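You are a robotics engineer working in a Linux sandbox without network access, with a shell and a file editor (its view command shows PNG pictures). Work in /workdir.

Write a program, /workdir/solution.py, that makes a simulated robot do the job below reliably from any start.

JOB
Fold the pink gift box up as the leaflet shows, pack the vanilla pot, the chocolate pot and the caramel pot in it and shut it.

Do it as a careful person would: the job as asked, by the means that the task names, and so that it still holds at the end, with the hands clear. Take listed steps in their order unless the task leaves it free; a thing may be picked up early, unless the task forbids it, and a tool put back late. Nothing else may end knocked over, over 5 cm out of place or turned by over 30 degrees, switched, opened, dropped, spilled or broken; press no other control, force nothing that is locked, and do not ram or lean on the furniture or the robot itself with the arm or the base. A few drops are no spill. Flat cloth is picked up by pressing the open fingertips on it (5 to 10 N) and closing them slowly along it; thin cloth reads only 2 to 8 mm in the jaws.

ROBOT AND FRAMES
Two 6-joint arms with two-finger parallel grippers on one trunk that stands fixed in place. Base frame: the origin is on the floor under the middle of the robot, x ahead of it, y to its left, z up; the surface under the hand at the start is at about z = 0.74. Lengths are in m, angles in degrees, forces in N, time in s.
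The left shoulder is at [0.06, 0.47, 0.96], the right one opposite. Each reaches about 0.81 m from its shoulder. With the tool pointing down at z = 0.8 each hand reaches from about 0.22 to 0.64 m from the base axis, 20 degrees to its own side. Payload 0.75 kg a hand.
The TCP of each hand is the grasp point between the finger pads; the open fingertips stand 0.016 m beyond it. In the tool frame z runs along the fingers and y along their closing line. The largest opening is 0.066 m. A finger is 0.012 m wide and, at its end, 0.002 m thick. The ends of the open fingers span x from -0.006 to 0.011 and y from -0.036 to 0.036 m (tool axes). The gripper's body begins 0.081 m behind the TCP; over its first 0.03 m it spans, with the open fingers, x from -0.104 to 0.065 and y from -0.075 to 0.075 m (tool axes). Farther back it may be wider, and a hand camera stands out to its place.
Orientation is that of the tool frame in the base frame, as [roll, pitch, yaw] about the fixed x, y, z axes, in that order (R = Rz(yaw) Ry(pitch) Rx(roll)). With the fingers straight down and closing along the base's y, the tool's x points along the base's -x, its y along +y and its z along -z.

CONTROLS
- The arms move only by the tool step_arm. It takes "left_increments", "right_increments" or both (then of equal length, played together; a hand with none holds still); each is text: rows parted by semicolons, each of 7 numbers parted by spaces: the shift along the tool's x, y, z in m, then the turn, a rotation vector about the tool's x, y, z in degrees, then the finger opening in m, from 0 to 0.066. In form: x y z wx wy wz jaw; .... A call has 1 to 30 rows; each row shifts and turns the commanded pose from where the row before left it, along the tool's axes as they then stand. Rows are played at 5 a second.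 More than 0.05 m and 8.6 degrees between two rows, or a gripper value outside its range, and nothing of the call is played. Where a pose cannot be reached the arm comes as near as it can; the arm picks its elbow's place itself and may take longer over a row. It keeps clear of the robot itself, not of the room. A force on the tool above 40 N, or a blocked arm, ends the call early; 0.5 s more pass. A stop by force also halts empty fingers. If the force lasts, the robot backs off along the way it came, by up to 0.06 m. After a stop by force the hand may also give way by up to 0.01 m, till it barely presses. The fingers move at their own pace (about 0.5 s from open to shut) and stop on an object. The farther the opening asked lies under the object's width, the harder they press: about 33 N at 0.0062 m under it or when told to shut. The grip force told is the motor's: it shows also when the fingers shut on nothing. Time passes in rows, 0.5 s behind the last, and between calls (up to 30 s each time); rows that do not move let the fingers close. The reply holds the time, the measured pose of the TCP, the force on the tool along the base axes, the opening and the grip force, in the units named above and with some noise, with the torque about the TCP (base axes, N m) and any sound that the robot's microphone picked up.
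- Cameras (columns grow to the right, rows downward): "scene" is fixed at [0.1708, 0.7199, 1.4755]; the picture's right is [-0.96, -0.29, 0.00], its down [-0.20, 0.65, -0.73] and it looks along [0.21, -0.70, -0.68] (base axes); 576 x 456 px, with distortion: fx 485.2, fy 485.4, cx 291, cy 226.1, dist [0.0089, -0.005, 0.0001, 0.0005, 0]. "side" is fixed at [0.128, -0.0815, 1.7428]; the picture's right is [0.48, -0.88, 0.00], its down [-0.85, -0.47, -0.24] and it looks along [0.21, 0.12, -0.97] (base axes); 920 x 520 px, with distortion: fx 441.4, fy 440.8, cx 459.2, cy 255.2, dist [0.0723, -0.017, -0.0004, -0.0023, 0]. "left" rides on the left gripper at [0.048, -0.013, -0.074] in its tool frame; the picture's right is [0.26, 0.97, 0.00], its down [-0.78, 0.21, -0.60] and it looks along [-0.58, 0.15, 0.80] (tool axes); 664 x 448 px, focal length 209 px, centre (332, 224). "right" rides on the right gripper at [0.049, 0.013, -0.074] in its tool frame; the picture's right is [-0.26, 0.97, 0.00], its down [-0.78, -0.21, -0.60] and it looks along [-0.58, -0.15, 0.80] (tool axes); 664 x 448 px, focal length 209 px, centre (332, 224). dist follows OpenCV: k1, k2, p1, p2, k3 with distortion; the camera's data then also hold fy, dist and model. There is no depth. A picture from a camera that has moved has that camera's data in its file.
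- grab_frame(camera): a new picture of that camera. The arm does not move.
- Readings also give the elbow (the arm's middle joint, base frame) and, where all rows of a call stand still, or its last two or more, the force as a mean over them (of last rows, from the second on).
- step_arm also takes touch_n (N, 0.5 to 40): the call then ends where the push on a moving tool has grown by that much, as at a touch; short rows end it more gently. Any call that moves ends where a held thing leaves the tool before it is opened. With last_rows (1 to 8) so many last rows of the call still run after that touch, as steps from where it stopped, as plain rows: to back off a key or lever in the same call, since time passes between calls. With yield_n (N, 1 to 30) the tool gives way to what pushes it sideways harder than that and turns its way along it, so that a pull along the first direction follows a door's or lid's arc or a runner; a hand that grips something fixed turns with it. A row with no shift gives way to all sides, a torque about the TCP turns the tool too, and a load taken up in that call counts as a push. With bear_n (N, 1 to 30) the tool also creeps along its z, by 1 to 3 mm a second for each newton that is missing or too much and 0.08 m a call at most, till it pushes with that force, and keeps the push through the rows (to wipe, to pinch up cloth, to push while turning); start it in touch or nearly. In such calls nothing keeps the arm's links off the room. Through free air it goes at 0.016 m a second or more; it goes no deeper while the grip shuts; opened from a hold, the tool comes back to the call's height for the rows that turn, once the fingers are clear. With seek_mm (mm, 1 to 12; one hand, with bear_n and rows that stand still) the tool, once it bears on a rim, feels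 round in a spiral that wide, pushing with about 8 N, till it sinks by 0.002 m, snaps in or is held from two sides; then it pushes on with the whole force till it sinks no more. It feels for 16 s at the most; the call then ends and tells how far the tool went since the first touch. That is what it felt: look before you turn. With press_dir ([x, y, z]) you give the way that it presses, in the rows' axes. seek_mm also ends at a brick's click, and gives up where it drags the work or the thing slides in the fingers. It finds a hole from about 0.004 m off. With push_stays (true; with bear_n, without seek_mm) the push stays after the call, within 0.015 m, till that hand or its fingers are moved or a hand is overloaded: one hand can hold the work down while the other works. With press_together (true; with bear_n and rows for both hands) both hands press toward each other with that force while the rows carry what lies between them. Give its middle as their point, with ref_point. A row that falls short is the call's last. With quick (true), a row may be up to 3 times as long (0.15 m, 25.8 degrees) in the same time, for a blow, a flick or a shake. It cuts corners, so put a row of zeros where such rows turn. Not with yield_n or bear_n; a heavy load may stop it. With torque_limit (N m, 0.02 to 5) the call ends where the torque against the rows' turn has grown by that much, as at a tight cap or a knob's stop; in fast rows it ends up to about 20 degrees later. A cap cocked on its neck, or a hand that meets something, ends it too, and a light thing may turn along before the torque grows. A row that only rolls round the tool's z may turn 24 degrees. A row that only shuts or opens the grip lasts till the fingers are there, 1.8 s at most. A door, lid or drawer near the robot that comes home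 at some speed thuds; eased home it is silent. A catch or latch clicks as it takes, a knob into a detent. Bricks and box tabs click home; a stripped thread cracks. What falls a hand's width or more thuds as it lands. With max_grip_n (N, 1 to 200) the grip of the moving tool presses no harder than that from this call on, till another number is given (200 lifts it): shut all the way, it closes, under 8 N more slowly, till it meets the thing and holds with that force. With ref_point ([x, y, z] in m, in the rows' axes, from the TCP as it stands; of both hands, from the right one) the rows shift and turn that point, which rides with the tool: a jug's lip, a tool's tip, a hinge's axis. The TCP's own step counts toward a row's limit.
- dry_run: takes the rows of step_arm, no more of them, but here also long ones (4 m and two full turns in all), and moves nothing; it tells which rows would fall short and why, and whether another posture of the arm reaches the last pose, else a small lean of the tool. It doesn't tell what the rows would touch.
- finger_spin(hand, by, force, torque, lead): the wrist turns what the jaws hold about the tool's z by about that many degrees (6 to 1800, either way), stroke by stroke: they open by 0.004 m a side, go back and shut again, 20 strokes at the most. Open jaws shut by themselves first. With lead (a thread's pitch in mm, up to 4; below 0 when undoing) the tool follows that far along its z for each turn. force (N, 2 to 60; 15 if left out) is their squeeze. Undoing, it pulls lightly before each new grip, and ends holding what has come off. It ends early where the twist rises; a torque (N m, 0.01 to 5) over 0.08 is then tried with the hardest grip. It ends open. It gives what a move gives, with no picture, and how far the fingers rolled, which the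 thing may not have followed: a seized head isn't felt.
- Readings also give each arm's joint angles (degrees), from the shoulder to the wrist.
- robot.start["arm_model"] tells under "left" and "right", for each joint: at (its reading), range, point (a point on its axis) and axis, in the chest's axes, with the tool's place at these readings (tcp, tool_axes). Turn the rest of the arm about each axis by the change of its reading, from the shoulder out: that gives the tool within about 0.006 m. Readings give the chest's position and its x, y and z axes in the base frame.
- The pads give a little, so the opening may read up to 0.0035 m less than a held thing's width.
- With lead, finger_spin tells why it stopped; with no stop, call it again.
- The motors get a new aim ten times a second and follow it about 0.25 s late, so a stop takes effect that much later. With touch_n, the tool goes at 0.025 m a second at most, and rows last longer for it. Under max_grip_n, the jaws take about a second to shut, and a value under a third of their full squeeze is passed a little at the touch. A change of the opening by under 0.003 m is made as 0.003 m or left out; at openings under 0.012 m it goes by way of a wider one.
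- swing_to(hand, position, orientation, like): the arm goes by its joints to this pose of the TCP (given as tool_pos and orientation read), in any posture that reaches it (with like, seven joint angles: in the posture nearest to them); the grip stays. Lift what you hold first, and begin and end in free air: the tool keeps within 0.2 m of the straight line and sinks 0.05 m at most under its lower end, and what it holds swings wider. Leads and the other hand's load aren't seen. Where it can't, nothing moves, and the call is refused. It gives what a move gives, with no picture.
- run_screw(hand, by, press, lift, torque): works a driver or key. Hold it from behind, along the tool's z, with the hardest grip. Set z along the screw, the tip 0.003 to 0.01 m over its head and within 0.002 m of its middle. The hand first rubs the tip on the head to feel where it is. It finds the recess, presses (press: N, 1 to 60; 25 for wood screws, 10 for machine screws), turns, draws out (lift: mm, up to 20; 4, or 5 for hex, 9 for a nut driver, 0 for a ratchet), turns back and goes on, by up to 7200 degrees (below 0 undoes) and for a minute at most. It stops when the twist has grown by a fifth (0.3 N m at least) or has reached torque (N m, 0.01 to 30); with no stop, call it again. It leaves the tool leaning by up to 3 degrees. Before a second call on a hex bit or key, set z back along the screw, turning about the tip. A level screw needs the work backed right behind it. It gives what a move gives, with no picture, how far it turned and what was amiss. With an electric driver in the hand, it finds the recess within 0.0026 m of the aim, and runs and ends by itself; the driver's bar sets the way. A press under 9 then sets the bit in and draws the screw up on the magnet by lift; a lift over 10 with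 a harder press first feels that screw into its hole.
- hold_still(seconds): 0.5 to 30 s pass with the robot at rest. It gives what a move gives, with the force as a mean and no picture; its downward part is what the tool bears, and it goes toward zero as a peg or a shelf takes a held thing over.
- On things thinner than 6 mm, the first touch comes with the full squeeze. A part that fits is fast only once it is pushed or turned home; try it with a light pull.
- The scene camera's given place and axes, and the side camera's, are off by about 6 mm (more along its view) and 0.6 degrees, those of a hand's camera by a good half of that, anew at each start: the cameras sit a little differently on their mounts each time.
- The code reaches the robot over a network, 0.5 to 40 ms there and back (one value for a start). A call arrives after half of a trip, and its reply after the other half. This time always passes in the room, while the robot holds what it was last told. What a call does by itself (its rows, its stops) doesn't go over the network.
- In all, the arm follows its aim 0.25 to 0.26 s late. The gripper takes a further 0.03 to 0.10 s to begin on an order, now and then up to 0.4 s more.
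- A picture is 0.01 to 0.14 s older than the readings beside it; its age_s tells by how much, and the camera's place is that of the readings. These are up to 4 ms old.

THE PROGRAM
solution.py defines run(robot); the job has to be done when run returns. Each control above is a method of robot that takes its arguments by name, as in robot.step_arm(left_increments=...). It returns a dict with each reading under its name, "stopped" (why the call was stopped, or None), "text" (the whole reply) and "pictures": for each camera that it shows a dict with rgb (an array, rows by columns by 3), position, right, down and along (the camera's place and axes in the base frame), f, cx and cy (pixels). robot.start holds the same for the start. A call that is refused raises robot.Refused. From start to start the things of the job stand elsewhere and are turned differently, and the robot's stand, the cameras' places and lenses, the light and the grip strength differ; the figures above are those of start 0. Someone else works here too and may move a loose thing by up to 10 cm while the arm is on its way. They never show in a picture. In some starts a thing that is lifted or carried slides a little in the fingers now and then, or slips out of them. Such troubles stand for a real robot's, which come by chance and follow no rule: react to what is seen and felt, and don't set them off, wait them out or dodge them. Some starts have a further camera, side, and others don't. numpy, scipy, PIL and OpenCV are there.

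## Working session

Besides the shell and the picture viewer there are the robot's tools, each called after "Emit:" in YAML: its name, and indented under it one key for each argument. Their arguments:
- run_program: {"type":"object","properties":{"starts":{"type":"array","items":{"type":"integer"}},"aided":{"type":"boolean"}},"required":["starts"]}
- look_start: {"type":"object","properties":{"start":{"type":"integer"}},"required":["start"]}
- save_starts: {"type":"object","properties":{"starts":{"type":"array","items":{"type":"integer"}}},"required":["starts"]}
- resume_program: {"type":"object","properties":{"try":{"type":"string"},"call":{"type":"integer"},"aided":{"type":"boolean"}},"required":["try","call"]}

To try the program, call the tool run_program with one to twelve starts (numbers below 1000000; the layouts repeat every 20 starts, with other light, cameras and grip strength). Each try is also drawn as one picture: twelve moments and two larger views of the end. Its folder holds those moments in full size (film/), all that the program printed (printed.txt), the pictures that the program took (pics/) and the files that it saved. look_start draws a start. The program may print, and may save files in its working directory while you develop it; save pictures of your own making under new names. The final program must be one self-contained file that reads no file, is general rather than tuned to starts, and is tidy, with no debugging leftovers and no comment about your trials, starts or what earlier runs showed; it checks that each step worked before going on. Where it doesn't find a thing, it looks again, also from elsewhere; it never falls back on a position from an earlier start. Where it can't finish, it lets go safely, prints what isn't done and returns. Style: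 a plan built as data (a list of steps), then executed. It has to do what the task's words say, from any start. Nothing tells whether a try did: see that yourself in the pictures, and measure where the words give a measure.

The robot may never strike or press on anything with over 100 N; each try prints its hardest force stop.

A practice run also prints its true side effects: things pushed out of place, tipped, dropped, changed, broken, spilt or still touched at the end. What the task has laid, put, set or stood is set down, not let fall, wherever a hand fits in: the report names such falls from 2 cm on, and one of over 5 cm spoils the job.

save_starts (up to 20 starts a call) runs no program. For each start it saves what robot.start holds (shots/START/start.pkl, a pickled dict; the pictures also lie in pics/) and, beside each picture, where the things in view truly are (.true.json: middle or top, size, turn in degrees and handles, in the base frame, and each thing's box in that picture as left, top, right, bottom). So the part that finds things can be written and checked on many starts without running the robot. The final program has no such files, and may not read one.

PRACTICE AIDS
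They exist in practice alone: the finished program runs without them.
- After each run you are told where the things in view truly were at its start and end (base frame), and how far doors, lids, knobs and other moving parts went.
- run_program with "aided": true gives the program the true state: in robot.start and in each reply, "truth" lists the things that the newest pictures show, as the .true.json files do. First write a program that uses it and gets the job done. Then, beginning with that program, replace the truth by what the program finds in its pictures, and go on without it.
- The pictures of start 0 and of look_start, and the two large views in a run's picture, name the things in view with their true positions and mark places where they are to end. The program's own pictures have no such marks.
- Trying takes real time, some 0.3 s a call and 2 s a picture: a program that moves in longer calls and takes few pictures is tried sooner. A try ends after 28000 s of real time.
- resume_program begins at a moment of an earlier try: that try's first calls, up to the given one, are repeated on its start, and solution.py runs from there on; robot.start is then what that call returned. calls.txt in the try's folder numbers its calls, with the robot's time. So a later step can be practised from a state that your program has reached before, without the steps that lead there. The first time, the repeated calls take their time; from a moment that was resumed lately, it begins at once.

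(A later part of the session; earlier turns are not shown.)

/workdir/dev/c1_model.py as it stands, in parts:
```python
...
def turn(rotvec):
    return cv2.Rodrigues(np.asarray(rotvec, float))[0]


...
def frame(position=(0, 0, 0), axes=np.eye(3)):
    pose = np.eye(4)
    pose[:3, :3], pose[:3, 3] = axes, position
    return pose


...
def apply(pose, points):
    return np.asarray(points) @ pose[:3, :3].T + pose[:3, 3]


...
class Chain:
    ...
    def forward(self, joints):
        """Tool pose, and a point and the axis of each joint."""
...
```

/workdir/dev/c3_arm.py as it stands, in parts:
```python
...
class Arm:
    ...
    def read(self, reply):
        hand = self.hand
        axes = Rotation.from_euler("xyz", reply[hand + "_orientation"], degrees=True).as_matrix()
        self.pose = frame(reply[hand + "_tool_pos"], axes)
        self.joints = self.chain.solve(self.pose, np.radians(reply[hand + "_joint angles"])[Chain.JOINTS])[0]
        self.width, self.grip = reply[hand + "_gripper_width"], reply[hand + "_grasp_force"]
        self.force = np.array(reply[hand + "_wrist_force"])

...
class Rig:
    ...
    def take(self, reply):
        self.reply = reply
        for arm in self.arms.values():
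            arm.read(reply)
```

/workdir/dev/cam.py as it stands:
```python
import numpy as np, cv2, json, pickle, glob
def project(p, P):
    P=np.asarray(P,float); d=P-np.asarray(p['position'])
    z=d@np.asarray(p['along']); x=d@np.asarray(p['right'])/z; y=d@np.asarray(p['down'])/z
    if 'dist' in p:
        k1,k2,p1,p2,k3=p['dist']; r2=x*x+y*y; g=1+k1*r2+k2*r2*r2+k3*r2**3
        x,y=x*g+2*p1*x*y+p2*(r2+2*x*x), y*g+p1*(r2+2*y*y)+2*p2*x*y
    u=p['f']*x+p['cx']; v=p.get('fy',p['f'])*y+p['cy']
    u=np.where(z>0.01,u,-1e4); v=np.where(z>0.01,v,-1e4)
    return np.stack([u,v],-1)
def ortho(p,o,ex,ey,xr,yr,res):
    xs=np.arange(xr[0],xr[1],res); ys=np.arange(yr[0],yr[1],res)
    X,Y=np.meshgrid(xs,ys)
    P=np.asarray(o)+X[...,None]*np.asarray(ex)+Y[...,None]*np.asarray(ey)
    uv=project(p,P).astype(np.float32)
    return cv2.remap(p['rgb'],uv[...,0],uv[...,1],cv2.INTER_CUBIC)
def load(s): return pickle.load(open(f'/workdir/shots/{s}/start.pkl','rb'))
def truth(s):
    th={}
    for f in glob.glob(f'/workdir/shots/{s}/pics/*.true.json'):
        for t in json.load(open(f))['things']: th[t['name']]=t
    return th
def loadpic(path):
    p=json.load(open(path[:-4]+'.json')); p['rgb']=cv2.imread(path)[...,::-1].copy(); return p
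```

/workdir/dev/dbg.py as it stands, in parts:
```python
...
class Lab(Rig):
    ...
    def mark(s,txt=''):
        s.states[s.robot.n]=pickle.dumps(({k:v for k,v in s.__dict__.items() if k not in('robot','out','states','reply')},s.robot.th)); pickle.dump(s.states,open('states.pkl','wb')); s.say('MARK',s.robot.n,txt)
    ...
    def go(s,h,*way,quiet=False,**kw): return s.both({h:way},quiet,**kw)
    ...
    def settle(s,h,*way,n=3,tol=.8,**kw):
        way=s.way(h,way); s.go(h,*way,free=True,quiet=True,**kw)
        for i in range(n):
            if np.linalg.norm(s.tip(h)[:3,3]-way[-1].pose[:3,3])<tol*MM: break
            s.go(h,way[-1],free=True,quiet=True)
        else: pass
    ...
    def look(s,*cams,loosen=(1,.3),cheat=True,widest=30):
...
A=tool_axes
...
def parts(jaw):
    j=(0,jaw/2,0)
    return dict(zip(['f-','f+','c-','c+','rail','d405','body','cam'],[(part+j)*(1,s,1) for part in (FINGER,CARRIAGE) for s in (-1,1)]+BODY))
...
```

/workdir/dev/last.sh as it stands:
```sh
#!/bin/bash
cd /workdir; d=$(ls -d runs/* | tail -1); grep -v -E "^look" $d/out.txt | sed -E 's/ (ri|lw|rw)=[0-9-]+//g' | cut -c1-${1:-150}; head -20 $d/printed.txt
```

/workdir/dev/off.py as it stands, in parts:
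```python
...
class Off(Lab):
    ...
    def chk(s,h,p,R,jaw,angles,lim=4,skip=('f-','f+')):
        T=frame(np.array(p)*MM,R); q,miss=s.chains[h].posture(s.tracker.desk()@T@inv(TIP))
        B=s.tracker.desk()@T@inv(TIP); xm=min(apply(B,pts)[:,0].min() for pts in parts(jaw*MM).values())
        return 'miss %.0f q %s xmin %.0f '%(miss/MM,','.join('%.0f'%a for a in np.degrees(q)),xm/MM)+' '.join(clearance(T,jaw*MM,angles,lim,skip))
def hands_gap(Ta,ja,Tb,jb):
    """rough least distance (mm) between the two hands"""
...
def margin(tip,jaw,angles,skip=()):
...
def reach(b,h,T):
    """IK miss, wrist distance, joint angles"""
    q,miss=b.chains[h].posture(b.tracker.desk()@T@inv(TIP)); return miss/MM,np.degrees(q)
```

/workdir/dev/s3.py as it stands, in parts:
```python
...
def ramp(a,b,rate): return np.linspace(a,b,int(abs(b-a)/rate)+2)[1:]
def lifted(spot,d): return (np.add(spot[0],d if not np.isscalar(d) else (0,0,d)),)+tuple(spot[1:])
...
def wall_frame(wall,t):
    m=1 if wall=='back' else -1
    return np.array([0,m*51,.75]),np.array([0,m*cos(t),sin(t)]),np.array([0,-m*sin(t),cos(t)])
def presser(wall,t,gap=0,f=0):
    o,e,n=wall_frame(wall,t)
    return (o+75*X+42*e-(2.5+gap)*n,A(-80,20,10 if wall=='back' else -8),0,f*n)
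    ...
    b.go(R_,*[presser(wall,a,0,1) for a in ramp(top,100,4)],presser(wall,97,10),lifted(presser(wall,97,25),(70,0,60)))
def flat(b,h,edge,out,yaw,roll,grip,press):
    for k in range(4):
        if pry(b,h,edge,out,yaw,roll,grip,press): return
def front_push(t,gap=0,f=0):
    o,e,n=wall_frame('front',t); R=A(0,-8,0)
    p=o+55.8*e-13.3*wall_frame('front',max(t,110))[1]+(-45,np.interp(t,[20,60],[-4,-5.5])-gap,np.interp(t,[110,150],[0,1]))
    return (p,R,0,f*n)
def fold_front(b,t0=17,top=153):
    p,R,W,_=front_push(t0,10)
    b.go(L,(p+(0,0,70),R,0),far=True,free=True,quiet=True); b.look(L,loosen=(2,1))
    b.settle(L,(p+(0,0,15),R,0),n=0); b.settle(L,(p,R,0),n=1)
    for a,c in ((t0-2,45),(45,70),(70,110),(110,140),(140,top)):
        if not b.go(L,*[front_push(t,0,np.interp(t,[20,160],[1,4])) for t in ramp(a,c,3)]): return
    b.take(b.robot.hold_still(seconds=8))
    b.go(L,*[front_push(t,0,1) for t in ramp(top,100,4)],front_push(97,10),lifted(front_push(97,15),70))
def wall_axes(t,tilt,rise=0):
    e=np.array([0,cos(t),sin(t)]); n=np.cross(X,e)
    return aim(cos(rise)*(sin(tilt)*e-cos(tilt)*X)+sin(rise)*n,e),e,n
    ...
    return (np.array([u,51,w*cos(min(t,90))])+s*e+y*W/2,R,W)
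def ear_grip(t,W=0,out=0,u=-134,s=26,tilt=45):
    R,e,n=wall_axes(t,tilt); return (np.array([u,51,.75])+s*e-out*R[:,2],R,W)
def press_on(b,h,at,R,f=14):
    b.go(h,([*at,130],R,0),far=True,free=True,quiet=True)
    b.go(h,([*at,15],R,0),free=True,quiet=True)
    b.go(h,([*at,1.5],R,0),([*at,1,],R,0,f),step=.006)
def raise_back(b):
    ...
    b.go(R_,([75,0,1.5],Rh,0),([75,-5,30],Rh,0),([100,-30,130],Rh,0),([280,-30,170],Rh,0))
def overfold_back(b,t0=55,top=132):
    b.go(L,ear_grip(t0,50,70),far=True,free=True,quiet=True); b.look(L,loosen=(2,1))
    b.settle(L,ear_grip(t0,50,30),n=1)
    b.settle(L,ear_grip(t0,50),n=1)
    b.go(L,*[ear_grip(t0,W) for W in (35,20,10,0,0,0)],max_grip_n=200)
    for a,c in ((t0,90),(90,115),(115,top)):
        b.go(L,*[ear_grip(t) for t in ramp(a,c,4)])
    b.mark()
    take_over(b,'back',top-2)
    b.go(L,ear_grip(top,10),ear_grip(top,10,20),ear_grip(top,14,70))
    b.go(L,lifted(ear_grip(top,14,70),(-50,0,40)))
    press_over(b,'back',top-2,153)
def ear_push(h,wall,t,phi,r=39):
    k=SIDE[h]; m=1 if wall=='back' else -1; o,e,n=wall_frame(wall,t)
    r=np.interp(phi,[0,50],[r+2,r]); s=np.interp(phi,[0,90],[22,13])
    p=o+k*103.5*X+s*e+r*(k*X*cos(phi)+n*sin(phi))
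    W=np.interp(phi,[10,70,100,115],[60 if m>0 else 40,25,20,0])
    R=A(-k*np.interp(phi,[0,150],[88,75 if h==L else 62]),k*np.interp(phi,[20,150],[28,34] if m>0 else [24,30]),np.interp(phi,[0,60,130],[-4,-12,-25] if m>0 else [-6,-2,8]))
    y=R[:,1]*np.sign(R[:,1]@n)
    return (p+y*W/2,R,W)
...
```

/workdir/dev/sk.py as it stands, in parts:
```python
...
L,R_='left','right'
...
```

```bash
cd /workdir; cat dev/c2_vision.py; cat dev/box0.py; ls shots/0 shots/0/pics; ls runs | tail -5; ls runs/046*/
```

```text
from c1_model import *


# ---------------------------------------------------------------- seeing

class Picture:
    """One camera picture, with the arms' state at that moment."""

    def __init__(self, camera, data, joints, jaws):
        self.camera, self.rgb, self.joints, self.jaws = camera, data["rgb"], joints, jaws
        axes = Rotation.from_matrix(np.c_[data["right"], data["down"], data["along"]]).as_matrix()
        self.told = frame(data["position"], axes)
        self.focal = np.array([data["f"], data.get("fy", data["f"])])
        self.centre = np.array([data["cx"], data["cy"]]) - 0.5
        self.lens = data.get("dist", np.zeros(5))
        self.size = np.array(self.rgb.shape[1::-1])
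        red, green, blue = cv2.split(np.log(cv2.GaussianBlur(self.rgb.astype(np.float32), (0, 0), 0.7) + 8))
        self.light = (red + green + blue) / 3
        self.hue = cv2.merge([red - green, blue - green])
        self.pink = self.pinkness()

    def pinkness(self):
        """0 to 1 for each pixel, scaled to the card's colour in this picture."""
        magenta, blue = self.hue.sum(2), self.hue[..., 1]
        sure = (magenta > 0.25) & (blue > 0.03) & (self.hue[..., 0] > 0.1) & (self.light > 4.2)
        level = np.median(magenta[sure]) if sure.sum() > 200 else 0.45
        return np.clip((magenta + 0.1) / (0.85 * level + 0.1), 0, 1).astype(np.float32)

    def project(self, pose, points):
        local = apply(inv(pose), points)
        depth = local[..., 2]
        x, y = np.moveaxis(np.clip(local[..., :2] / np.maximum(depth, 1e-3)[..., None], -30, 30), -1, 0)
        k1, k2, p1, p2, _ = self.lens
        r2 = np.minimum(x * x + y * y, 2.5)
        gain = 1 + k1 * r2 + k2 * r2 * r2
        bent = np.stack([x * gain + 2 * p1 * x * y + p2 * (r2 + 2 * x * x),
                         y * gain + 2 * p2 * x * y + p1 * (r2 + 2 * y * y)], -1)
        return bent * self.focal + self.centre, depth

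    def ray(self, pose, pixels):
        matrix = np.array([[self.focal[0], 0, self.centre[0]], [0, self.focal[1], self.centre[1]], [0, 0, 1]])
        flat = cv2.undistortPoints(np.array(pixels, float).reshape(-1, 1, 2), matrix, np.array(self.lens, float))
        return np.c_[flat[:, 0], np.ones(len(flat))] @ pose[:3, :3].T

    def fill(self, mask, pose, points, value=1):
        """Paint the convex hull of the points, cut off in front of the lens."""
        depth = apply(inv(pose), points)[:, 2] - 0.008
        ahead, behind = depth > 0, depth <= 0
        if ahead.any():
            share = depth[ahead][:, None] / (depth[ahead][:, None] - depth[behind])
            cuts = points[ahead][:, None] + share[..., None] * (points[behind] - points[ahead][:, None])
            pixels = self.project(pose, np.vstack([points[ahead], cuts.reshape(-1, 3)]))[0]
            cv2.fillConvexPoly(mask, cv2.convexHull(np.round(pixels).astype(np.int32)), value)


def sample(image, pixels, outside=0.0):
    pixels = np.asarray(pixels, np.float32)
    shape = pixels.shape[:-1]
    pixels = pixels.reshape(shape[0], -1, 2)
    values = cv2.remap(image, pixels, None, cv2.INTER_LINEAR, borderMode=cv2.BORDER_CONSTANT, borderValue=outside)
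    return values.reshape(shape + image.shape[2:])


def strongest(score, offsets, window):
    """Sub-pixel place and height of the best peak in each row, near ones preferred."""
    rows = np.arange(len(score))[:, None]
    near = np.exp(-0.5 * (offsets / (0.7 * window[:, None])) ** 2) * (np.abs(offsets) <= window[:, None])
    best = (score * near).argmax(1)[:, None]
    around = np.clip(best + np.arange(-3, 4), 0, len(offsets) - 1)
    peak = score[rows, around].max(1)
    weight = np.maximum(score[rows, around] - 0.5 * peak[:, None], 0) + 1e-9
    return (weight * offsets[around]).sum(1) / weight.sum(1), peak


class Tracker:
    """One Gaussian estimate of the box's place and folds, the joints' offsets and the cameras' mounts."""
    BOX, FOLDS = np.arange(6), np.arange(6, 22)
    OFFSETS = {"left": np.arange(22, 28), "right": np.arange(28, 34)}
    PLAY = {"left": np.arange(34, 40), "right": np.arange(40, 46)}
    MOUNT = {name: np.arange(46, 52) + 6 * i for i, name in enumerate(("left", "right", "scene", "side"))}
    PLAY_SPREAD = np.r_[[0.6 * MM] * 3, np.radians([0.15] * 3)]

    def __init__(self, chains):
        self.chains, self.pots = chains, []
        self.x, spread = np.zeros(70), np.full(70, 1e-4)
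        self.x[2], spread[2] = TABLE_Z, 1 * MM
        for hand in HANDS:
            spread[self.OFFSETS[hand]] = np.radians([0.9, 0.6, 0.9, 1.8, 2.0, 2.0])
            spread[self.PLAY[hand]] = self.PLAY_SPREAD
            spread[self.MOUNT[hand]] = np.r_[[3.5 * MM] * 3, np.radians([0.25] * 3)]
        for name in ("scene", "side"):
            spread[self.MOUNT[name]] = np.r_[5 * MM, 5 * MM, 12 * MM, np.radians([0.5] * 3)]
        self.cov = np.diag(spread ** 2)

    # ---- what is believed

    def box(self):
        return frame(self.x[:3], turn((0, 0, self.x[5])) @ turn((self.x[3], self.x[4], 0)))

    def desk(self):
        """The box's frame as it would lie flat on the table."""
        return frame(self.x[:3], turn((0, 0, self.x[5])))

    def poses(self):
        return panel_poses(self.box(), self.x[self.FOLDS])

    def angle(self, name):
        return np.degrees(self.x[5 + INDEX[name]])

    def doubt(self, name):
        return np.degrees(np.sqrt(self.cov[5 + INDEX[name], 5 + INDEX[name]]))

    def tool(self, hand, joints):
        return self.chains[hand].forward(joints + self.x[self.OFFSETS[hand]])[0] @ nudge(self.x[self.PLAY[hand]])

    def eye(self, picture):
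        name = picture.camera
        if name not in HANDS:
            return picture.told @ nudge(self.x[self.MOUNT[name]])
        mount = inv(self.chains[name].forward(picture.joints[name])[0]) @ picture.told
        return self.tool(name, picture.joints[name]) @ mount @ nudge(self.x[self.MOUNT[name]])

    # ---- changing the belief by hand

    def reset(self, indices, spread, values=None):
        self.cov[indices, :] = self.cov[:, indices] = 0
        self.cov[indices, indices] = np.square(spread)
        if values is not None:
            self.x[indices] = values

    def expect(self, name, angle, spread):
        self.reset(5 + INDEX[name], np.radians(spread), np.radians(angle))

    def loosen(self, shift_mm, turn_deg):
        self.cov[[0, 1, 5], [0, 1, 5]] += np.square([shift_mm * MM, shift_mm * MM, np.radians(turn_deg)])

    # ---- measuring

    def clear_view(self, picture):
        """1 where neither an arm nor a pot can be in the picture."""
        eye, mask = self.eye(picture), np.zeros(picture.size[::-1], np.uint8)
        for hand in HANDS:
            tool, jaw = self.tool(hand, picture.joints[hand]), (0, picture.jaws[hand] / 2, 0)
            parts = [(part + jaw) * (1, s, 1) for part in (FINGER, CARRIAGE) for s in (-1, 1)]
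            for part in parts + (BODY[:1] if hand == picture.camera else BODY):
                picture.fill(mask, eye, apply(tool, part))
            if hand != picture.camera:
                points = self.chains[hand].forward(picture.joints[hand] + self.x[self.OFFSETS[hand]])[1]
                cube = corners(*[(-0.033, 0.033)] * 3)
                for a, b in ((1, 2), (2, 4), (4, 5)):
                    picture.fill(mask, eye, np.vstack([points[a] + cube, points[b] + cube]))
        for pot in self.pots:
            picture.fill(mask, eye, pot)
        return (1 - cv2.dilate(mask, np.ones((7, 7), np.uint8))).astype(np.float32)

    def rims_in_view(self, picture, only=None):
        """The visible border points: place, pixel, way across the edge, panel, and whether card lies behind."""
        eye, poses = self.eye(picture), self.poses()
        keep = np.ones(len(RIM_PANEL), bool) if only is None else only[RIM_PANEL]
        panel, joined, pose = RIM_PANEL[keep], RIM_JOINED[keep], poses[RIM_PANEL[keep]]
        point = np.einsum("nij,nj->ni", pose[:, :3, :3], RIM_POINT[keep]) + pose[:, :3, 3]
        out, normal = np.einsum("nij,nj->ni", pose[:, :3, :3], RIM_OUT[keep]), pose[:, :3, 2]
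        sight = unit(eye[:3, 3] - point)
        facing = (sight * normal).sum(1)
        other = poses[joined][:, :3, 2]
        flat = (joined >= 0) & ((normal * other).sum(1) > np.cos(np.radians(25)))
        hollow = (joined >= 0) & (facing > 0) & ((sight * other).sum(1) > 0)
        hits = ray_hits(poses, eye[:3, 3], point - out * MM)
        hits[panel, np.arange(len(panel))] = np.inf
        point = point + np.sign(facing)[:, None] * normal * CARD / 2
        pixel, depth = picture.project(eye, point)
        along = unit(picture.project(eye, point + np.cross(out, normal) * MM)[0] - pixel)
        across = np.c_[along[:, 1], -along[:, 0]]
        across *= np.sign(((picture.project(eye, point + out * MM)[0] - pixel) * across).sum(1))[:, None]
        seen = (~flat & ~hollow & (hits.min(0) > 1) & (np.abs(facing) > 0.05) & (depth > 0.02)
                & (np.abs(pixel - picture.size / 2) < picture.size / 2 - 3).all(1))
        point, pixel, across, panel, depth = (a[seen] for a in (point, pixel, across, panel, depth))
        if not seen.any():
            return point, pixel, across, panel, np.zeros(0, bool)
        beyond = eye[:3, 3] + picture.ray(eye, pixel + 3 * across) * depth[:, None]
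        return point, pixel, across, panel, np.isfinite(ray_hits(poses, eye[:3, 3], beyond).min(0))

    @staticmethod
    def edge_scores(picture, clear, pixel, across, on_card, offsets):
        """How much each place along each search line looks like a border of the card."""
        step = offsets[1] - offsets[0]
        gap = int(round(2.5 / step))
        wide = offsets[0] + step * (np.arange(len(offsets) + gap) - gap / 2)
        line = pixel[:, None] + wide[None, :, None] * across[:, None]
        side = np.c_[across[:, 1], -across[:, 0]][:, None] * 1.5
        pink, light = (sum(sample(image, line + k * side) for k in (-1, 0, 1)) / 3
                       for image in (picture.pink, picture.light))
        free = sample(clear, line) > 0.99
        usable = free[:, gap:] & free[:, :-gap]
        colour = np.maximum(pink[:, :-gap] - pink[:, gap:], 0)
        shade = np.abs(light[:, :-gap] - light[:, gap:]) * (pink[:, :-gap] > 0.55)
        return np.where(on_card[:, None], np.tanh(shade * 5), colour) * usable, usable

    @staticmethod
    def leverage(picture, eye, point, across):
        """Rows that turn a twist of the point into its shift in pixels across the edge."""
        pixel = picture.project(eye, point)[0]
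        slope = np.stack([((picture.project(eye, point + d * 1e-5)[0] - pixel) * across).sum(1) / 1e-5
                          for d in np.eye(3)], 1)
        return np.c_[np.cross(point, slope), slope]

    def box_rows(self, picture, point, across, panel):
        name, eye, poses = picture.camera, self.eye(picture), self.poses()
        lever = self.leverage(picture, eye, point, across)
        rows = np.zeros((len(point), len(self.x)))
        rows[:, :3] = lever[:, 3:]
        rows[:, 3:6] = lever @ twists_of(self.desk())[3:].T
        for i, fold in enumerate(PANELS[1:], 1):
            axis = poses[i][:3, :3] @ fold.axis
            rows[:, 5 + i] = lever @ np.r_[axis, np.cross(apply(poses[i], fold.pivot), axis)] * CARRIES[i, panel]
        rows[:, self.MOUNT[name]] = -lever @ twists_of(eye).T
        if name in HANDS:
            tool, points, axes = self.chains[name].forward(picture.joints[name] + self.x[self.OFFSETS[name]])
            rows[:, self.OFFSETS[name]] = -lever @ np.c_[axes, np.cross(points, axes)].T
            rows[:, self.PLAY[name]] = -lever @ twists_of(tool).T
        return rows

    def window(self, rows, cov, widest):
        return np.clip(2.5 * np.sqrt(((rows @ cov) * rows).sum(1)), 3, widest)

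    def measure_box(self, picture, cov, widest):
        point, pixel, across, panel, on_card = self.rims_in_view(picture)
        if not len(point):
            return np.zeros((0, len(self.x))), np.zeros(0), np.zeros(0), np.zeros(0)
        rows = self.box_rows(picture, point, across, panel)
        window = self.window(rows, cov, widest)
        offsets = np.arange(-np.ceil(window.max()), np.ceil(window.max()) + 0.1, 0.5)
        score, usable = self.edge_scores(picture, picture.clear, pixel, across, on_card, offsets)
        shift, peak = strongest(score, offsets, window)
        open_view = usable[:, len(offsets) // 2]
        weight = (peak > 0.25) * np.where(on_card, 0.5, 1.0) * np.minimum(peak * 2, 1)
        picture.found = (panel[open_view], ((weight > 0) & (np.abs(shift) < 2))[open_view], pixel[open_view])
        return rows, shift, weight, window

    def measure_fingers(self, picture, cov, widest):
        """The fingers' own edges tell how the hand's camera sits on its mount."""
        hand = picture.camera
        eye, tool = self.eye(picture), self.tool(hand, picture.joints[hand])
        share = np.linspace(0, 1, 10)[:, None]
        jaw = np.array([0, picture.jaws[hand] / 2, 0])
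        parts = [(((a + share * (b - a)) + jaw) * (1, s, 1), np.tile((b - a) * (1, s, 1), (10, 1)),
                  np.tile((jaw + (2 * MM, 4 * MM, -8 * MM)) * (1, s, 1), (10, 1)))
                 for a, b in FINGER_EDGES for s in (-1, 1)]
        point, along, core = (np.vstack(column) for column in zip(*parts))
        pixel = picture.project(eye, apply(tool, point))[0]
        along = unit(picture.project(eye, apply(tool, point + along * 0.01))[0] - pixel)
        across = np.c_[along[:, 1], -along[:, 0]]
        across *= np.sign(((pixel - picture.project(eye, apply(tool, core))[0]) * across).sum(1))[:, None]
        rows = np.zeros((len(point), len(self.x)))
        rows[:, self.MOUNT[hand]] = -self.leverage(picture, eye, apply(tool, point), across) @ twists_of(eye).T
        window = self.window(rows, cov, widest)
        offsets = np.arange(-np.ceil(window.max()), np.ceil(window.max()) + 0.1, 0.5)
        red = cv2.GaussianBlur(picture.rgb[..., 0].astype(np.float32), (0, 0), 0.6)
        inner, outer = (sample(red, pixel[:, None] + (offsets + d)[None, :, None] * across[:, None]) for d in (-1, 1))
        shift, peak = strongest(np.maximum(outer - inner, 0), offsets, window)
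        return rows, shift, (peak > 25) * 2.0, window

    def fit(self, pictures, measure, widths):
        """Iterated, outlier-proof update of the belief from the edges that measure finds."""
        prior, cov = self.x.copy(), self.cov.copy()
        scale = np.sqrt(np.diag(cov))
        known = inv(cov / np.outer(scale, scale))
        for widest in widths:
            rows, shift, weight, window = (np.concatenate(c) for c in zip(*(measure(p, cov, widest) for p in pictures)))
            rows, change = rows * scale, np.zeros(len(scale))
            for tightness in (1.0, 0.7, 0.45, 0.3, 0.3, 0.3):
                slack = np.maximum(window * tightness, 0.8)
                trust = weight / (1 + ((shift - rows @ change) / slack) ** 2) ** 2 / (4 * slack ** 2)
                total = known + rows.T @ (rows * trust[:, None])
                change = np.linalg.solve(total, rows.T @ (trust * shift) - known @ ((self.x - prior) / scale))
            self.x = self.x + change * scale
        self.cov = inv(total) * np.outer(scale, scale)
        self.cov = (self.cov + self.cov.T) / 2

    def seat_camera(self, picture):
        self.fit([picture], self.measure_fingers, (20, 10, 5, 3, 3))

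    def update(self, pictures, widest=30):
        for picture in pictures:
            if picture.camera in HANDS:
                self.reset(self.PLAY[picture.camera], self.PLAY_SPREAD, 0)
            picture.clear = self.clear_view(picture)
        widths = [w for w in (45, 45, 30, 30, 20, 20, 12, 12, 7, 5, 3, 3, 3) if w <= widest]
        self.fit(pictures, self.measure_box, widths)
import numpy as np, cv2
from scipy.spatial.transform import Rotation as Rot
from cam import project
# right half outline of flat blank (mm)
HALF=[(0,-97.5),(5,-99),(8,-102),(9.3,-106.7),(103.5,-106.7),(103.5,-105),(126,-104.7),(151,-90.3),(151,-57),(148,-54),(105.7,-53.5),(105.7,-51.5),(161.6,-51.5),(161.6,-49),(166.6,-49),(221,-46),(221,-9),(223,-8),(223,8),(221,9),(221,46),(166.6,49),(161.6,49),(161.6,51.5),(105.7,51.5),(105.7,53.5),(148,54),(151,57),(151,90.3),(126,104.7),(103.5,105),(103.5,107),(97.5,108),(110,112),(124,121.5),(136.5,136),(146.8,153),(146.8,185),(97.5,202),(97.5,206),(94.2,206),(94.2,238),(91.5,247),(85,254),(76,257),(0,257)]
def outline():
    H=np.array(HALF,float); return np.vstack([H,(H[-2:0:-1])*[-1,1]])/1000
def samples(P,step=0.003,minlen=0.008):
    pts=[];nr=[]
    for a,b in zip(P,np.roll(P,-1,0)):
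        L=np.linalg.norm(b-a)
        if L<minlen: continue
        m=(a+b)/2
        if 51.5<abs(m[1])*1000<53.5 and 105<abs(m[0])*1000<150: continue
        n=max(1,int(L/step)); t=(b-a)/L
        for s in (np.arange(n)+.5)/n: pts.append(a+s*(b-a)); nr.append([t[1],-t[0]])
    return np.c_[np.array(pts),np.zeros(len(pts))],np.c_[np.array(nr),np.zeros(len(pts))]
def feat(rgb):
    f=cv2.GaussianBlur(rgb.astype(np.float32),(0,0),0.7)+8
    m=np.log(f[...,0]*f[...,2]/f[...,1]**2)
    return m,f.mean(2)
def samp(im,uv): return cv2.remap(im,uv[...,0].astype(np.float32),uv[...,1].astype(np.float32),cv2.INTER_LINEAR,borderMode=cv2.BORDER_CONSTANT,borderValue=np.nan)
def moved(p,x):
    R=Rot.from_rotvec(x[3:]).as_matrix(); q=dict(p); q['position']=p['position']+x[:3]
    for k in('right','down','along'): q[k]=R@p[k]
    return q
def fitcam(p,o,B,ranges=(30,20,12,6,4,3,3)):
    P,N=samples(outline()); P=o+P@B.T; N=N@B.T
    m,lum=feat(p['rgb']); x=np.zeros(6)
    for rg in ranges:
        q=moved(p,x); uv=project(q,P); T=np.cross(N,B[:,2]); t=project(q,P+T*1e-3)-uv; t/=np.linalg.norm(t,axis=1)[:,None]+1e-9
        n=np.c_[t[:,1],-t[:,0]]; n*=np.sign(((project(q,P+N*1e-3)-uv)*n).sum(1))[:,None]
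        s=np.arange(-rg-3,rg+3.01,.5); pr=samp(m,uv[:,None]+s[None,:,None]*n[:,None]); pl=samp(lum,uv[:,None]+s[None,:,None]*n[:,None])
        g=pr[:,:-6]-pr[:,6:]; g[~(np.minimum(pl[:,:-6],pl[:,6:])>75)]=0; g=np.nan_to_num(g); sc=s[3:-3]
        k=np.clip(g.argmax(1),3,g.shape[1]-4); i=np.arange(len(k)); ok=g[i,k]>0.2
        W=np.stack([np.maximum(g[i,k+j]-0.5*g[i,k],0) for j in range(-3,4)],1); d=(W*np.stack([sc[k+j] for j in range(-3,4)],1)).sum(1)/(W.sum(1)+1e-9)
        J=np.stack([((project(moved(p,x+e*1e-5),P)-uv)*n).sum(1)/1e-5 for e in np.eye(6)],1)
        dx=np.zeros(6); Pi=np.diag(1/np.r_[[.02]*3,[.1]*3]**2)
        for it in range(8):
            r=d-J@dx; w=ok/(1+(r/max(.7,rg/4))**2)
            dx=np.linalg.solve(J.T@(J*w[:,None])+Pi,J.T@(w*d)-Pi@x)
        x+=dx
    r=d-J@dx
    return x,ok.sum(),np.median(abs(r[ok])) if ok.any() else 9
def frame(c,yaw):
    a=np.radians(yaw); u=np.array([np.cos(a),np.sin(a),0]); v=np.array([-u[1],u[0],0]); return np.array(c,float),np.c_[u,v,[0,0,1]]
shots/0:
pics
start.pkl

shots/0/pics:
000_left.json
000_left.png
000_left.true.json
000_right.json
000_right.png
000_right.true.json
000_scene.json
000_scene.png
000_scene.true.json
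000_side.json
000_side.png
000_side.true.json
042_start6
043_start6
044_start6
045_start6
046_start6
calls.txt
film
film.png
joints.txt
more.txt
out.txt
ov_030_left.png
ov_043_left.png
ov_051_left.png
ov_063_left.png
ov_076_left.png
ov_089_left.png
ov_105_left.png
pics
printed.txt
solution.py
states.pkl
```

View /workdir/start0/pics/000_scene.png

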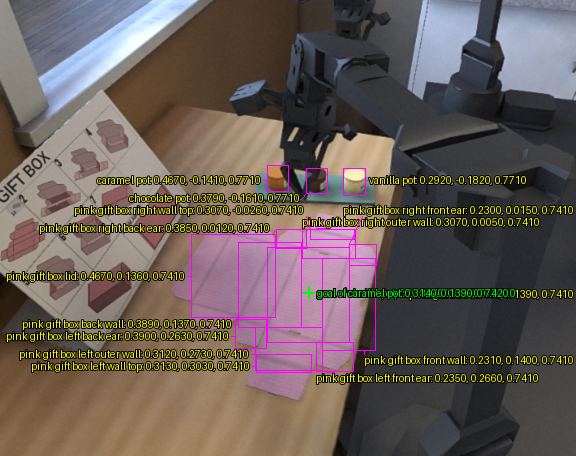

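View /workdir/start0/pics/000_side.png

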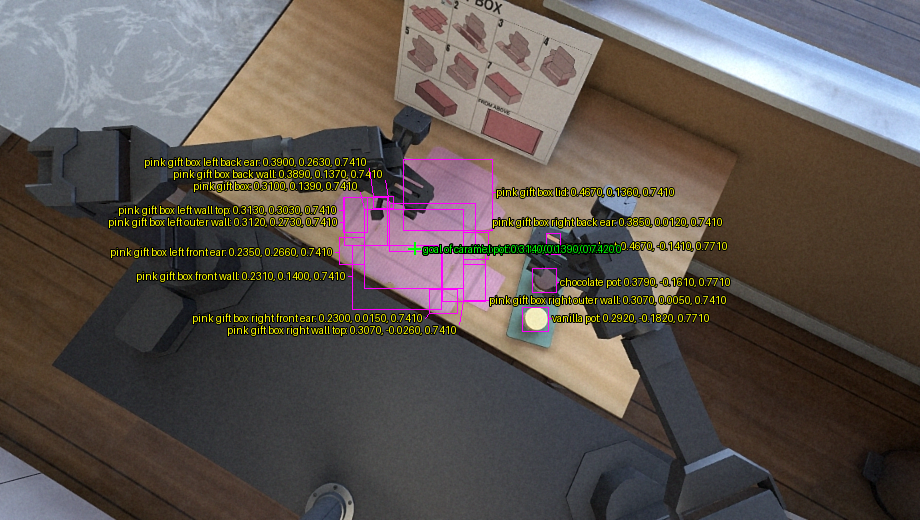

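```bash
cd /workdir/dev; cat > t1.py <<'EOF'
import sys; sys.path.insert(0,'/workdir/dev')
from off import *
from s3 import *
import itertools
b=Off('046',113,(.346,.176,-92))
print(np.degrees(b.chains[R_].limits).round().tolist())
res=[]
for u,yaw,lu,lv in itertools.product((80,92),(-110,-90,-60,-30,0,30,70,100,150,180),(25,35,45),(-8,0,8,16)):
    R=A(yaw,lu,lv); worst=(99,); mm=0; low=999
    for t,gap in ((128,12),(130,0),(153,0)):
        o,e,n=wall_frame('back',t); p=o+u*X+44*e-(2.5+gap)*n; T=frame(p*MM,R)
        miss,q=reach(b,R_,T); mm=max(mm,miss)
        wr=np.linalg.norm(b.chains[R_].forward(np.radians(q))[1][4]-b.chains[R_].points[1])
        worst=min(worst,margin(T,0,{'back':t,'front':88,'right inner':25},skip=('back',)))
        for pts in parts(0).values():
            P=apply(T@inv(TIP),pts)/MM; P=P[P[:,0]>245]
            if len(P): low=min(low,P[:,2].min())
        if t==128: q0=q; w0=wr
    if mm<.5 and low>60: res.append((round(worst[0]),worst[1:],u,yaw,lu,lv,round(w0,3),q0.round().tolist(),round(low)))
for r in sorted(res,reverse=True)[:22]: print(r)
EOF
python t1.py
```

```text
[[-175.0, 175.0], [-104.0, 70.0], [2.0, 178.0], [-175.0, 175.0], [-105.0, 126.0], [-175.0, 175.0]]
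(5, ('f+', 'lid'), 80, 100, 35, 16, np.float64(0.577), [50.0, 62.0, 47.0, 40.0, 59.0, -65.0], 999)
(4, ('f-', 'lid'), 80, 0, 35, 16, np.float64(0.577), [50.0, 62.0, 47.0, 40.0, 59.0, 34.0], 999)
(4, ('f-', 'lid'), 80, -90, 25, 16, np.float64(0.599), [51.0, 69.0, 28.0, 29.0, 73.0, 137.0], 999)
(4, ('f+', 'lid'), 92, 70, 25, 16, np.float64(0.596), [51.0, 67.0, 32.0, 29.0, 72.0, -24.0], 999)
(4, ('f+', 'lid'), 80, 100, 25, 8, np.float64(0.587), [54.0, 63.0, 40.0, 23.0, 63.0, -52.0], 999)
(3, ('f-', 'right back ear'), 92, 0, 25, 16, np.float64(0.595), [51.0, 67.0, 33.0, 29.0, 71.0, 45.0], 999)
(3, ('f-', 'right back ear'), 92, -60, 25, 16, np.float64(0.591), [51.0, 65.0, 36.0, 30.0, 70.0, 104.0], 107)
(3, ('f-', 'right back ear'), 92, -110, 25, 16, np.float64(0.589), [51.0, 64.0, 38.0, 30.0, 69.0, 154.0], 119)
(3, ('f-', 'right back ear'), 80, 0, 45, 16, np.float64(0.555), [48.0, 58.0, 59.0, 56.0, 50.0, 17.0], 150)
(3, ('f-', 'lid'), 80, 0, 25, 8, np.float64(0.587), [54.0, 63.0, 40.0, 23.0, 63.0, 47.0], 999)
(3, ('f-', 'lid'), 80, -60, 35, 16, np.float64(0.574), [50.0, 61.0, 48.0, 41.0, 58.0, 93.0], 78)
(3, ('f-', 'lid'), 80, -90, 35, 16, np.float64(0.573), [50.0, 61.0, 49.0, 41.0, 58.0, 123.0], 80)
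(3, ('f-', 'lid'), 80, -110, 25, 16, np.float64(0.599), [52.0, 69.0, 29.0, 29.0, 73.0, 157.0], 999)
(3, ('f+', 'right back ear'), 92, 100, 25, 16, np.float64(0.595), [51.0, 66.0, 33.0, 29.0, 71.0, -54.0], 999)
(3, ('f+', 'right back ear'), 80, 100, 45, 16, np.float64(0.554), [48.0, 58.0, 59.0, 56.0, 50.0, -83.0], 146)
(3, ('f+', 'lid'), 92, 30, 25, 16, np.float64(0.596), [51.0, 67.0, 32.0, 29.0, 72.0, 16.0], 999)
(3, ('f+', 'lid'), 80, 180, 25, 16, np.float64(0.6), [52.0, 70.0, 27.0, 29.0, 74.0, -132.0], 999)
(3, ('f+', 'lid'), 80, 100, 35, 8, np.float64(0.559), [52.0, 56.0, 56.0, 36.0, 48.0, -66.0], 999)
(3, ('f+', 'lid'), 80, 30, 35, 16, np.float64(0.578), [50.0, 62.0, 46.0, 40.0, 59.0, 4.0], 999)
(2, ('f-', 'right back ear'), 92, 30, 35, 16, np.float64(0.569), [49.0, 59.0, 51.0, 41.0, 57.0, 2.0], 999)
(2, ('f-', 'right back ear'), 92, 0, 35, 16, np.float64(0.568), [49.0, 59.0, 52.0, 42.0, 57.0, 31.0], 999)
(2, ('f-', 'right back ear'), 92, -30, 45, 16, np.float64(0.544), [47.0, 56.0, 63.0, 58.0, 49.0, 44.0], 113)
```

```bash
cd /workdir/dev; python - <<'EOF'
s=open('s3.py').read()
i=s.index('def presser('); j=s.index('def flat(')
s=s[:i]+'''def presser(t,gap=0,f=0):
    o,e,n=wall_frame('back',t)
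    return (o+80*X+44*e-(3+gap)*n,A(100,35,14),0,f*n)
'''+s[j:]
i=s.index('def front_push('); j=s.index('def wall_axes(')
s=s[:i]+'''def front_push(t,gap=0,f=0):
    o,e,n=wall_frame('front',t); R=A(90,-20,-3); y=R[:,1]*np.sign(R[1,1])
    tip=o+55.8*e-np.interp(t,[20,50],[8,13])*wall_frame('front',max(t,90))[1]-np.interp(t,[20,90,150],[0,.75,3.3])*n+(22,-gap,0)
    return (tip+33*y,R,66,f*n+np.array([0,np.interp(t,[30,70],[3,0]),0])*(f>0))
def fold_front(b,t0=18,top=151):
    p,R,W,_=front_push(t0,7)
    b.go(L,(p+(0,0,60),R,W),free=True,quiet=True); b.look(L,loosen=(2,1))
    b.settle(L,(p+(0,0,15),R,W),n=0); b.settle(L,(p,R,W),n=1)
    b.go(L,front_push(t0,0,.5),step=.004)
    for a,c in ((t0,45),(45,70),(70,110),(110,140),(140,top)):
        if not b.go(L,*[front_push(t,0,np.interp(t,[20,160],[1,4])) for t in ramp(a,c,3)]): return
    b.take(b.robot.hold_still(seconds=8))
    b.go(L,*[front_push(t,0,1) for t in ramp(top,100,4)],front_push(95,8),lifted(front_push(95,12),70))
'''+s[j:]
i=s.index('def overfold_back('); j=s.index('def ear_push(')
s=s[:i]+'''def overfold_back(b,t0=55,mid=132,top=151):
    b.go(L,ear_grip(t0,50,70),far=True,free=True,quiet=True); b.look(L,loosen=(2,1))
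    b.settle(L,ear_grip(t0,50,30),n=1)
    b.settle(L,ear_grip(t0,50),n=1)
    b.go(L,*[ear_grip(t0,W) for W in (35,20,10,0,0,0)],max_grip_n=200)
    for a,c in ((t0,90),(90,115),(115,mid)):
        b.go(L,*[ear_grip(t) for t in ramp(a,c,4)])
    b.mark()
    b.go(R_,lifted(presser(mid,15),(90,0,90)),far=True,free=True,quiet=True)
    b.settle(R_,presser(mid,12),n=1)
    b.go(R_,presser(mid,0,2),step=.004)
    b.go(L,*[ear_grip(mid,W) for W in (10,20,34,34)])
    b.go(R_,*[presser(a,0,4) for a in ramp(mid,top,2)])
    b.take(b.robot.hold_still(seconds=8)); b.look(L)
    b.go(R_,*[presser(a,0,2) for a in ramp(top,mid,3)])
    b.go(L,*[ear_grip(mid,W) for W in (20,10,0,0,0)])
    b.go(R_,presser(mid,15),lifted(presser(mid,15),(110,0,70)),lifted(presser(mid,15),(200,-30,130)))
    b.go(L,*[ear_grip(t) for t in ramp(mid,90,4)])
    b.go(L,ear_grip(90,10),ear_grip(90,30),ear_grip(90,30,60))
'''+s[j:]
open('s3.py','w').write(s)
EOF
cat > t1.py <<'EOF'
import sys; sys.path.insert(0,'/workdir/dev')
from off import *
from s3 import *
b=Off('046',113,(.346,.176,-92))
H=frame(np.array([80,28,1.5])*MM,A(-70,22,-10)); print(reach(b,R_,H))
for t in (18,50,90,120,151):
    p,R,W,_=front_push(t); print(t,b.chk(L,p,R,W,{'front':t}),hands_gap(frame(p*MM,R),W,H,0))
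EOF
python t1.py; cd ..; cat > solution.py <<'EOF'
import sys; sys.path.insert(0,'/workdir/dev')
from s3 import *
def run(robot):
    b=Lab(robot,('045',28)); Rh=A(-70,22,-10)
    fold_front(b); b.mark(); out=b.out; b.out=open('more.txt','w')
    flat(b,L,(-146.8,169),(-1,0),0,28,6,18); b.mark()
    flat(b,L,(-221,22),(-1,0),0,42,6,16); b.mark()
    b.go(R_,([75,25,1.5],Rh,0),([75,25,30],Rh,0),([100,0,130],Rh,0),([330,0,200],A(0,15,0)),quiet=True)
    b.go(L,([0,0,160],A(0)),quiet=True)
    flat(b,L,(221,-22),(1,0),0,42,6,18); b.mark()
    raise_back(b); b.out=out; b.mark()
    overfold_back(b); b.mark()
EOF
```

```text
(np.float64(0.00017160356087012187), array([ 60.5,  57.5,  58.7,   2. ,  39.6, 131.2]))
18 miss 0 q 49,22,129,44,17,96 xmin 193 f+/F 0 (25, 'cam', 'cam')
50 miss 0 q 47,20,126,35,21,103 xmin 210  (25, 'cam', 'cam')
90 miss 0 q 43,21,120,30,27,105 xmin 246 f+/F 0 (18, 'cam', 'cam')
120 miss 0 q 40,23,117,30,28,103 xmin 266 f+/F 1 (12, 'cam', 'cam')
151 miss 0 q 39,27,114,31,28,101 xmin 282  (7, 'cam', 'cam')
```

Emit:
resume_program:
  try: "045_start6"
  call: 28
  aided: true

```text
start 6: the program ran to its end; ended at 326 s after 110 calls; force stops 0; side effects: none; picture: runs/047_start6/film.png
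truly, at the start (base frame, m): pink gift box middle [0.35, 0.163, 0.741], turned -108.0 degrees; vanilla pot middle [0.341, -0.184, 0.771], turned -87.0 degrees; pink gift box inside top [0.354, 0.161, 0.742], turned -108.0 degrees; chocolate pot middle [0.428, -0.161, 0.771], turned -75.0 degrees; caramel pot middle [0.515, -0.138, 0.771], turned -63.0 degrees; pink gift box front wall middle [0.275, 0.187, 0.741], turned to 0.0 degrees (shut 90.0, open 0.0); pink gift box back wall middle [0.425, 0.138, 0.741], turned to -0.0 degrees (shut 90.0, open 0.0); pink gift box right outer wall middle [0.308, 0.035, 0.741], turned to -0.0 degrees (shut 90.0, open 0.0); pink gift box right front ear middle [0.237, 0.068, 0.741], turned to -0.0 degrees (shut 90.0, open 0.0); pink gift box right back ear middle [0.384, 0.019, 0.741], turned to 0.0 degrees (shut 90.0, open 0.0); pink gift box right wall top middle [0.299, 0.007, 0.741], turned to -0.0 degrees (shut 90.0, open 0.0); pot board middle [0.428, -0.161, 0.745], turned -75.0 degrees; pink gift box right inner wall middle [0.289, -0.022, 0.741], turned to -0.0 degrees (shut 90.0, open 0.0); pink gift box lid middle [0.499, 0.113, 0.741], turned to -0.0 degrees (shut 90.0, open 0.0); pink gift box left outer wall middle [0.392, 0.29, 0.741], turned to -0.0 degrees (shut 90.0, open 0.0); pink gift box right lid wing middle [0.463, 0.001, 0.741], turned to 0.0 degrees (shut 90.0, open 0.0)
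truly, at the end (base frame, m): pink gift box middle [0.281, 0.208, 0.741], turned -113.0 degrees; vanilla pot middle [0.341, -0.184, 0.771], turned -87.0 degrees; pink gift box inside top [0.284, 0.206, 0.742], turned -113.0 degrees; chocolate pot middle [0.428, -0.161, 0.771], turned -75.0 degrees; caramel pot middle [0.515, -0.138, 0.771], turned -63.0 degrees; pink gift box left lid wing middle [0.396, 0.285, 0.845], turned to 16.4 degrees (shut 90.0, open 0.0); pink gift box left back ear middle [0.384, 0.3, 0.766], turned to 1.4 degrees (shut 90.0, open 0.0); pink gift box left inner wall middle [0.357, 0.384, 0.75], turned to 19.5 degrees (shut 90.0, open 0.0); pink gift box left wall top middle [0.346, 0.358, 0.741], turned to -1.4 degrees (shut 90.0, open 0.0); pink gift box left outer wall middle [0.334, 0.331, 0.741], turned to 0.2 degrees (shut 90.0, open 0.0); pink gift box left front ear middle [0.281, 0.345, 0.767], turned to -4.4 degrees (shut 90.0, open 0.0); pink gift box lid middle [0.354, 0.176, 0.843], turned to 0.7 degrees (shut 90.0, open 0.0); pink gift box back wall middle [0.335, 0.184, 0.768], turned to 73.5 degrees (shut 90.0, open 0.0); pink gift box right lid wing middle [0.307, 0.067, 0.844], turned to 1.0 degrees (shut 90.0, open 0.0); pink gift box right inner wall middle [0.204, 0.032, 0.753], turned to 23.9 degrees (shut 90.0, open 0.0); pink gift box tuck flap middle [0.373, 0.167, 0.915], turned to 0.4 degrees (shut 90.0, open 0.0)
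truly, parts that move: pink gift box front wall turns from 90 (shut) to 0 (open) degrees: 0 at the start, 0 to 145.5 on the way, 86 at the end; pink gift box back wall turns from 90 (shut) to 0 (open) degrees: -0 at the start, -0.1 to 131.2 on the way, 73.5 at the end; pink gift box right outer wall turns from 90 (shut) to 0 (open) degrees: -0 at the start, -1.1 to 0.1 on the way, -1.1 at the end; pink gift box right front ear turns from 90 (shut) to 0 (open) degrees: -0 at the start, -17 to 27.1 on the way, 27.1 at the end; pink gift box right back ear turns from 90 (shut) to 0 (open) degrees: 0 at the start, 0 to 0.1 on the way, 0.1 at the end; pink gift box right wall top turns from 90 (shut) to 0 (open) degrees: -0 at the start, -0.3 to 8.5 on the way, 1 at the end; pink gift box right inner wall turns from 90 (shut) to 0 (open) degrees: -0 at the start, -0 to 49.7 on the way, 23.9 at the end; pink gift box lid turns from 90 (shut) to 0 (open) degrees: -0 at the start, -0.3 to 6.7 on the way, 0.7 at the end
```

```bash
/workdir/dev/last.sh 130
```

```text
34 l 22,-71,12 e -0.3,1.3,1.3 F -4,-6,4 j66.0/0 | 346,176,741 -92 t0 F=18
35 l 22,-58,30 e -0.1,-2.9,-0.1 F -3,-7,-4 j66.0/0 | 346,176,741 -92 t0 F=37
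36 l 22,-38,42 e 1.5,0.6,3.5 F -2,-5,0 j66.0/0 | 346,176,741 -92 t0 F=68
37 l 22,-5,43 e 0.1,1.0,1.0 F -2,-7,2 j66.0/0 | 346,176,741 -92 t0 F=107
38 l 22,13,32 e -0.6,1.8,0.3 F -3,-5,3 j66.0/0 | 346,176,741 -92 t0 F=137
39 l 22,18,26 e -0.5,0.4,2.0 F -5,-6,8 j66.0/0 | 346,176,741 -92 t0 F=144 lfe=-10 rfe=-10
41 l 22,-27,115 e -1.0,1.8,0.4 F 0,-0,-5 j66.0/0 | 346,176,741 -92 t0 F=86 lfe=-5 rfe=-5
MARK 41 
MARK 115 
122 l -134,66,22 e 0.7,-0.8,-0.7 F 0,1,-1 j1.0/28 | 350,176,741 -91 t0 B=53 F=86 lbe=-1 lfe=-4 li=24 lt=1
123 l -134,51,27 e -0.9,0.9,0.8 F -1,6,-4 j1.0/28 | 353,176,743 -91 t1 B=88 F=86 lbe=-2 lfe=-4 li=24 lo=1 lt=1
124 l -134,40,24 e -1.3,-0.0,0.0 F -0,2,4 j1.0/28 | 351,177,744 -91 t2 B=114 F=86 lbe=-2 lfe=-4 li=24 lo=2 lt=1
125 l -134,34,20 e -1.2,-0.6,0.1 F -1,2,5 j1.0/28 | 349,177,747 -92 t3 B=131 F=86 lbe=-3 lfe=-4 li=18 lo=2
MARK 125 
129 r 80,24,35 e -1.0,-4.2,-2.5 F -12,10,-5 j0.0/22 | 344,179,742 -95 t1 B=131 lfe=-4 li=19 rt=1
130 l -134,34,20 e -1.0,-0.5,-0.4 F -0,-4,2 j34.0/0 | 337,181,741 -96 t0 B=116 lbe=1 lfe=-4 li=19 lt=-1 L=1
131 r 80,14,25 e 0.4,-8.5,-9.9 F -2,2,2 j0.0/22 | 284,201,741 -113 t0 B=80 lbe=2 lfe=-4 li=19 lt=-1 L=2
134 r 80,24,35 e 1.7,-6.9,-4.3 F -3,-0,-4 j0.0/22 | 270,212,743 -119 t2 B=109 lbe=1 lfe=-4 li=20 lt=-1 rfe=27 ro=-1
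135 l -134,34,20 e -1.1,-1.6,-0.0 F 2,-2,3 j1.0/28 | 275,210,745 -115 t4 B=126 lbe=1 lfe=-4 li=19 lt=-1 ro=-1 rt=1
136 r 280,5,175 e -1.7,0.2,1.2 F -7,-1,-3 j0.0/22 | 276,211,745 -115 t4 B=126 F=90 lbe=1 lfe=-4 li=19 lt=-1 L=2
137 l -134,51,27 e -0.6,-0.5,-0.8 F 1,-5,3 j1.0/28 | 284,207,747 -115 t5 B=84 F=86 lbe=2 lfe=-4 li=20 lo=1 lt=-1 L=2
138 l -176,51,69 e -1.4,0.3,1.0 F 1,-0,-5 j29.9/0 | 281,208,741 -113 t0 B=74 lbe=1 lfe=-4 li=20 lt=-1 L=1
MARK 138 
```

```bash
cd /workdir/dev; python - <<'EOF'
s=open('s3.py').read()
i=s.index('def presser('); j=s.index('def flat(')
s=s[:i]+s[j:]
i=s.index('def ear_grip('); j=s.index('def press_on(')
s=s[:i]+'''def ear_grip(t,W=0,out=0,r=30.5,s=26,tilt=45):
    R,e,n=wall_axes(t,tilt); Q=turn(-e*np.radians(np.interp(t,[120,150],[0,26])))
    Q=Q if (Q@-X)@n<=0 else Q.T
    return (np.array([-103.5,51,.75])+s*e-r*Q@X-out*Q@R[:,2],Q@R,W)
'''+s[j:]
i=s.index('def overfold_back('); j=s.index('def ear_push(')
s=s[:i]+'''def overfold_back(b,t0=55,top=151,hold=8):
    b.go(L,ear_grip(t0,50,70),far=True,free=True,quiet=True); b.look(L,loosen=(2,1))
    b.settle(L,ear_grip(t0,50,30),n=1)
    b.settle(L,ear_grip(t0,50),n=1)
    b.go(L,*[ear_grip(t0,W) for W in (35,20,10,0,0,0)],max_grip_n=200)
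    for a,c in ((t0,90),(90,120),(120,135),(135,145),(145,top)):
        b.go(L,*[ear_grip(t) for t in ramp(a,c,3)])
    b.mark()
    b.take(b.robot.hold_still(seconds=hold)); b.look(L)
    b.go(L,*[ear_grip(t) for t in ramp(top,90,3)])
    b.go(L,ear_grip(90,10),ear_grip(90,30),ear_grip(90,30,60))
'''+s[j:]
open('s3.py','w').write(s)
EOF
cat > t1.py <<'EOF'
import sys; sys.path.insert(0,'/workdir/dev')
from off import *
from s3 import *
b=Off('046',113,(.346,.176,-92))
for t in (90,120,130,140,146,152):
    p,R,W=ear_grip(t); print(t,p,b.chk(L,p,R,W,{'back':t,'front':88,'left inner':24,'left wing':19,'left back ear':-np.interp(t,[120,150],[0,26])},lim=10))
EOF
python t1.py; cd ..; cat > solution.py <<'EOF'
import sys; sys.path.insert(0,'/workdir/dev')
from s3 import *
def run(robot):
    b=Lab(robot,('047',115))
    overfold_back(b,hold=30); b.mark()
EOF
```

```text
90 [-134.    51.    26.8] miss 0 q 1,32,121,64,52,36 xmin 329 f-/lbe -0 f+/lbe -0 cam/lw 3
120 [-134.    38.    23.3] miss 0 q 1,30,139,107,48,-26 xmin 274 f-/lbe -0 f+/lbe -0 d405/table 9 cam/lw 3
130 [-133.7   37.8   23.6] miss 0 q 1,30,140,109,48,-41 xmin 276 f-/lbe -0 f+/lbe -0 rail/li 9 cam/lw 6
140 [-132.6   36.9   24.4] miss 0 q 3,29,141,114,48,-57 xmin 273 f-/lbe -0 f+/lbe -0 rail/li 9 cam/lw 8
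146 [-131.7   36.    25. ] miss 0 q 4,28,143,119,47,-68 xmin 267 f-/lbe -0 f+/lbe -0 rail/li 8
152 [-130.9   34.3   24.8] miss 0 q 5,29,145,126,49,-79 xmin 258 f-/lbe -0 f+/lbe -0 rail/li 6
```

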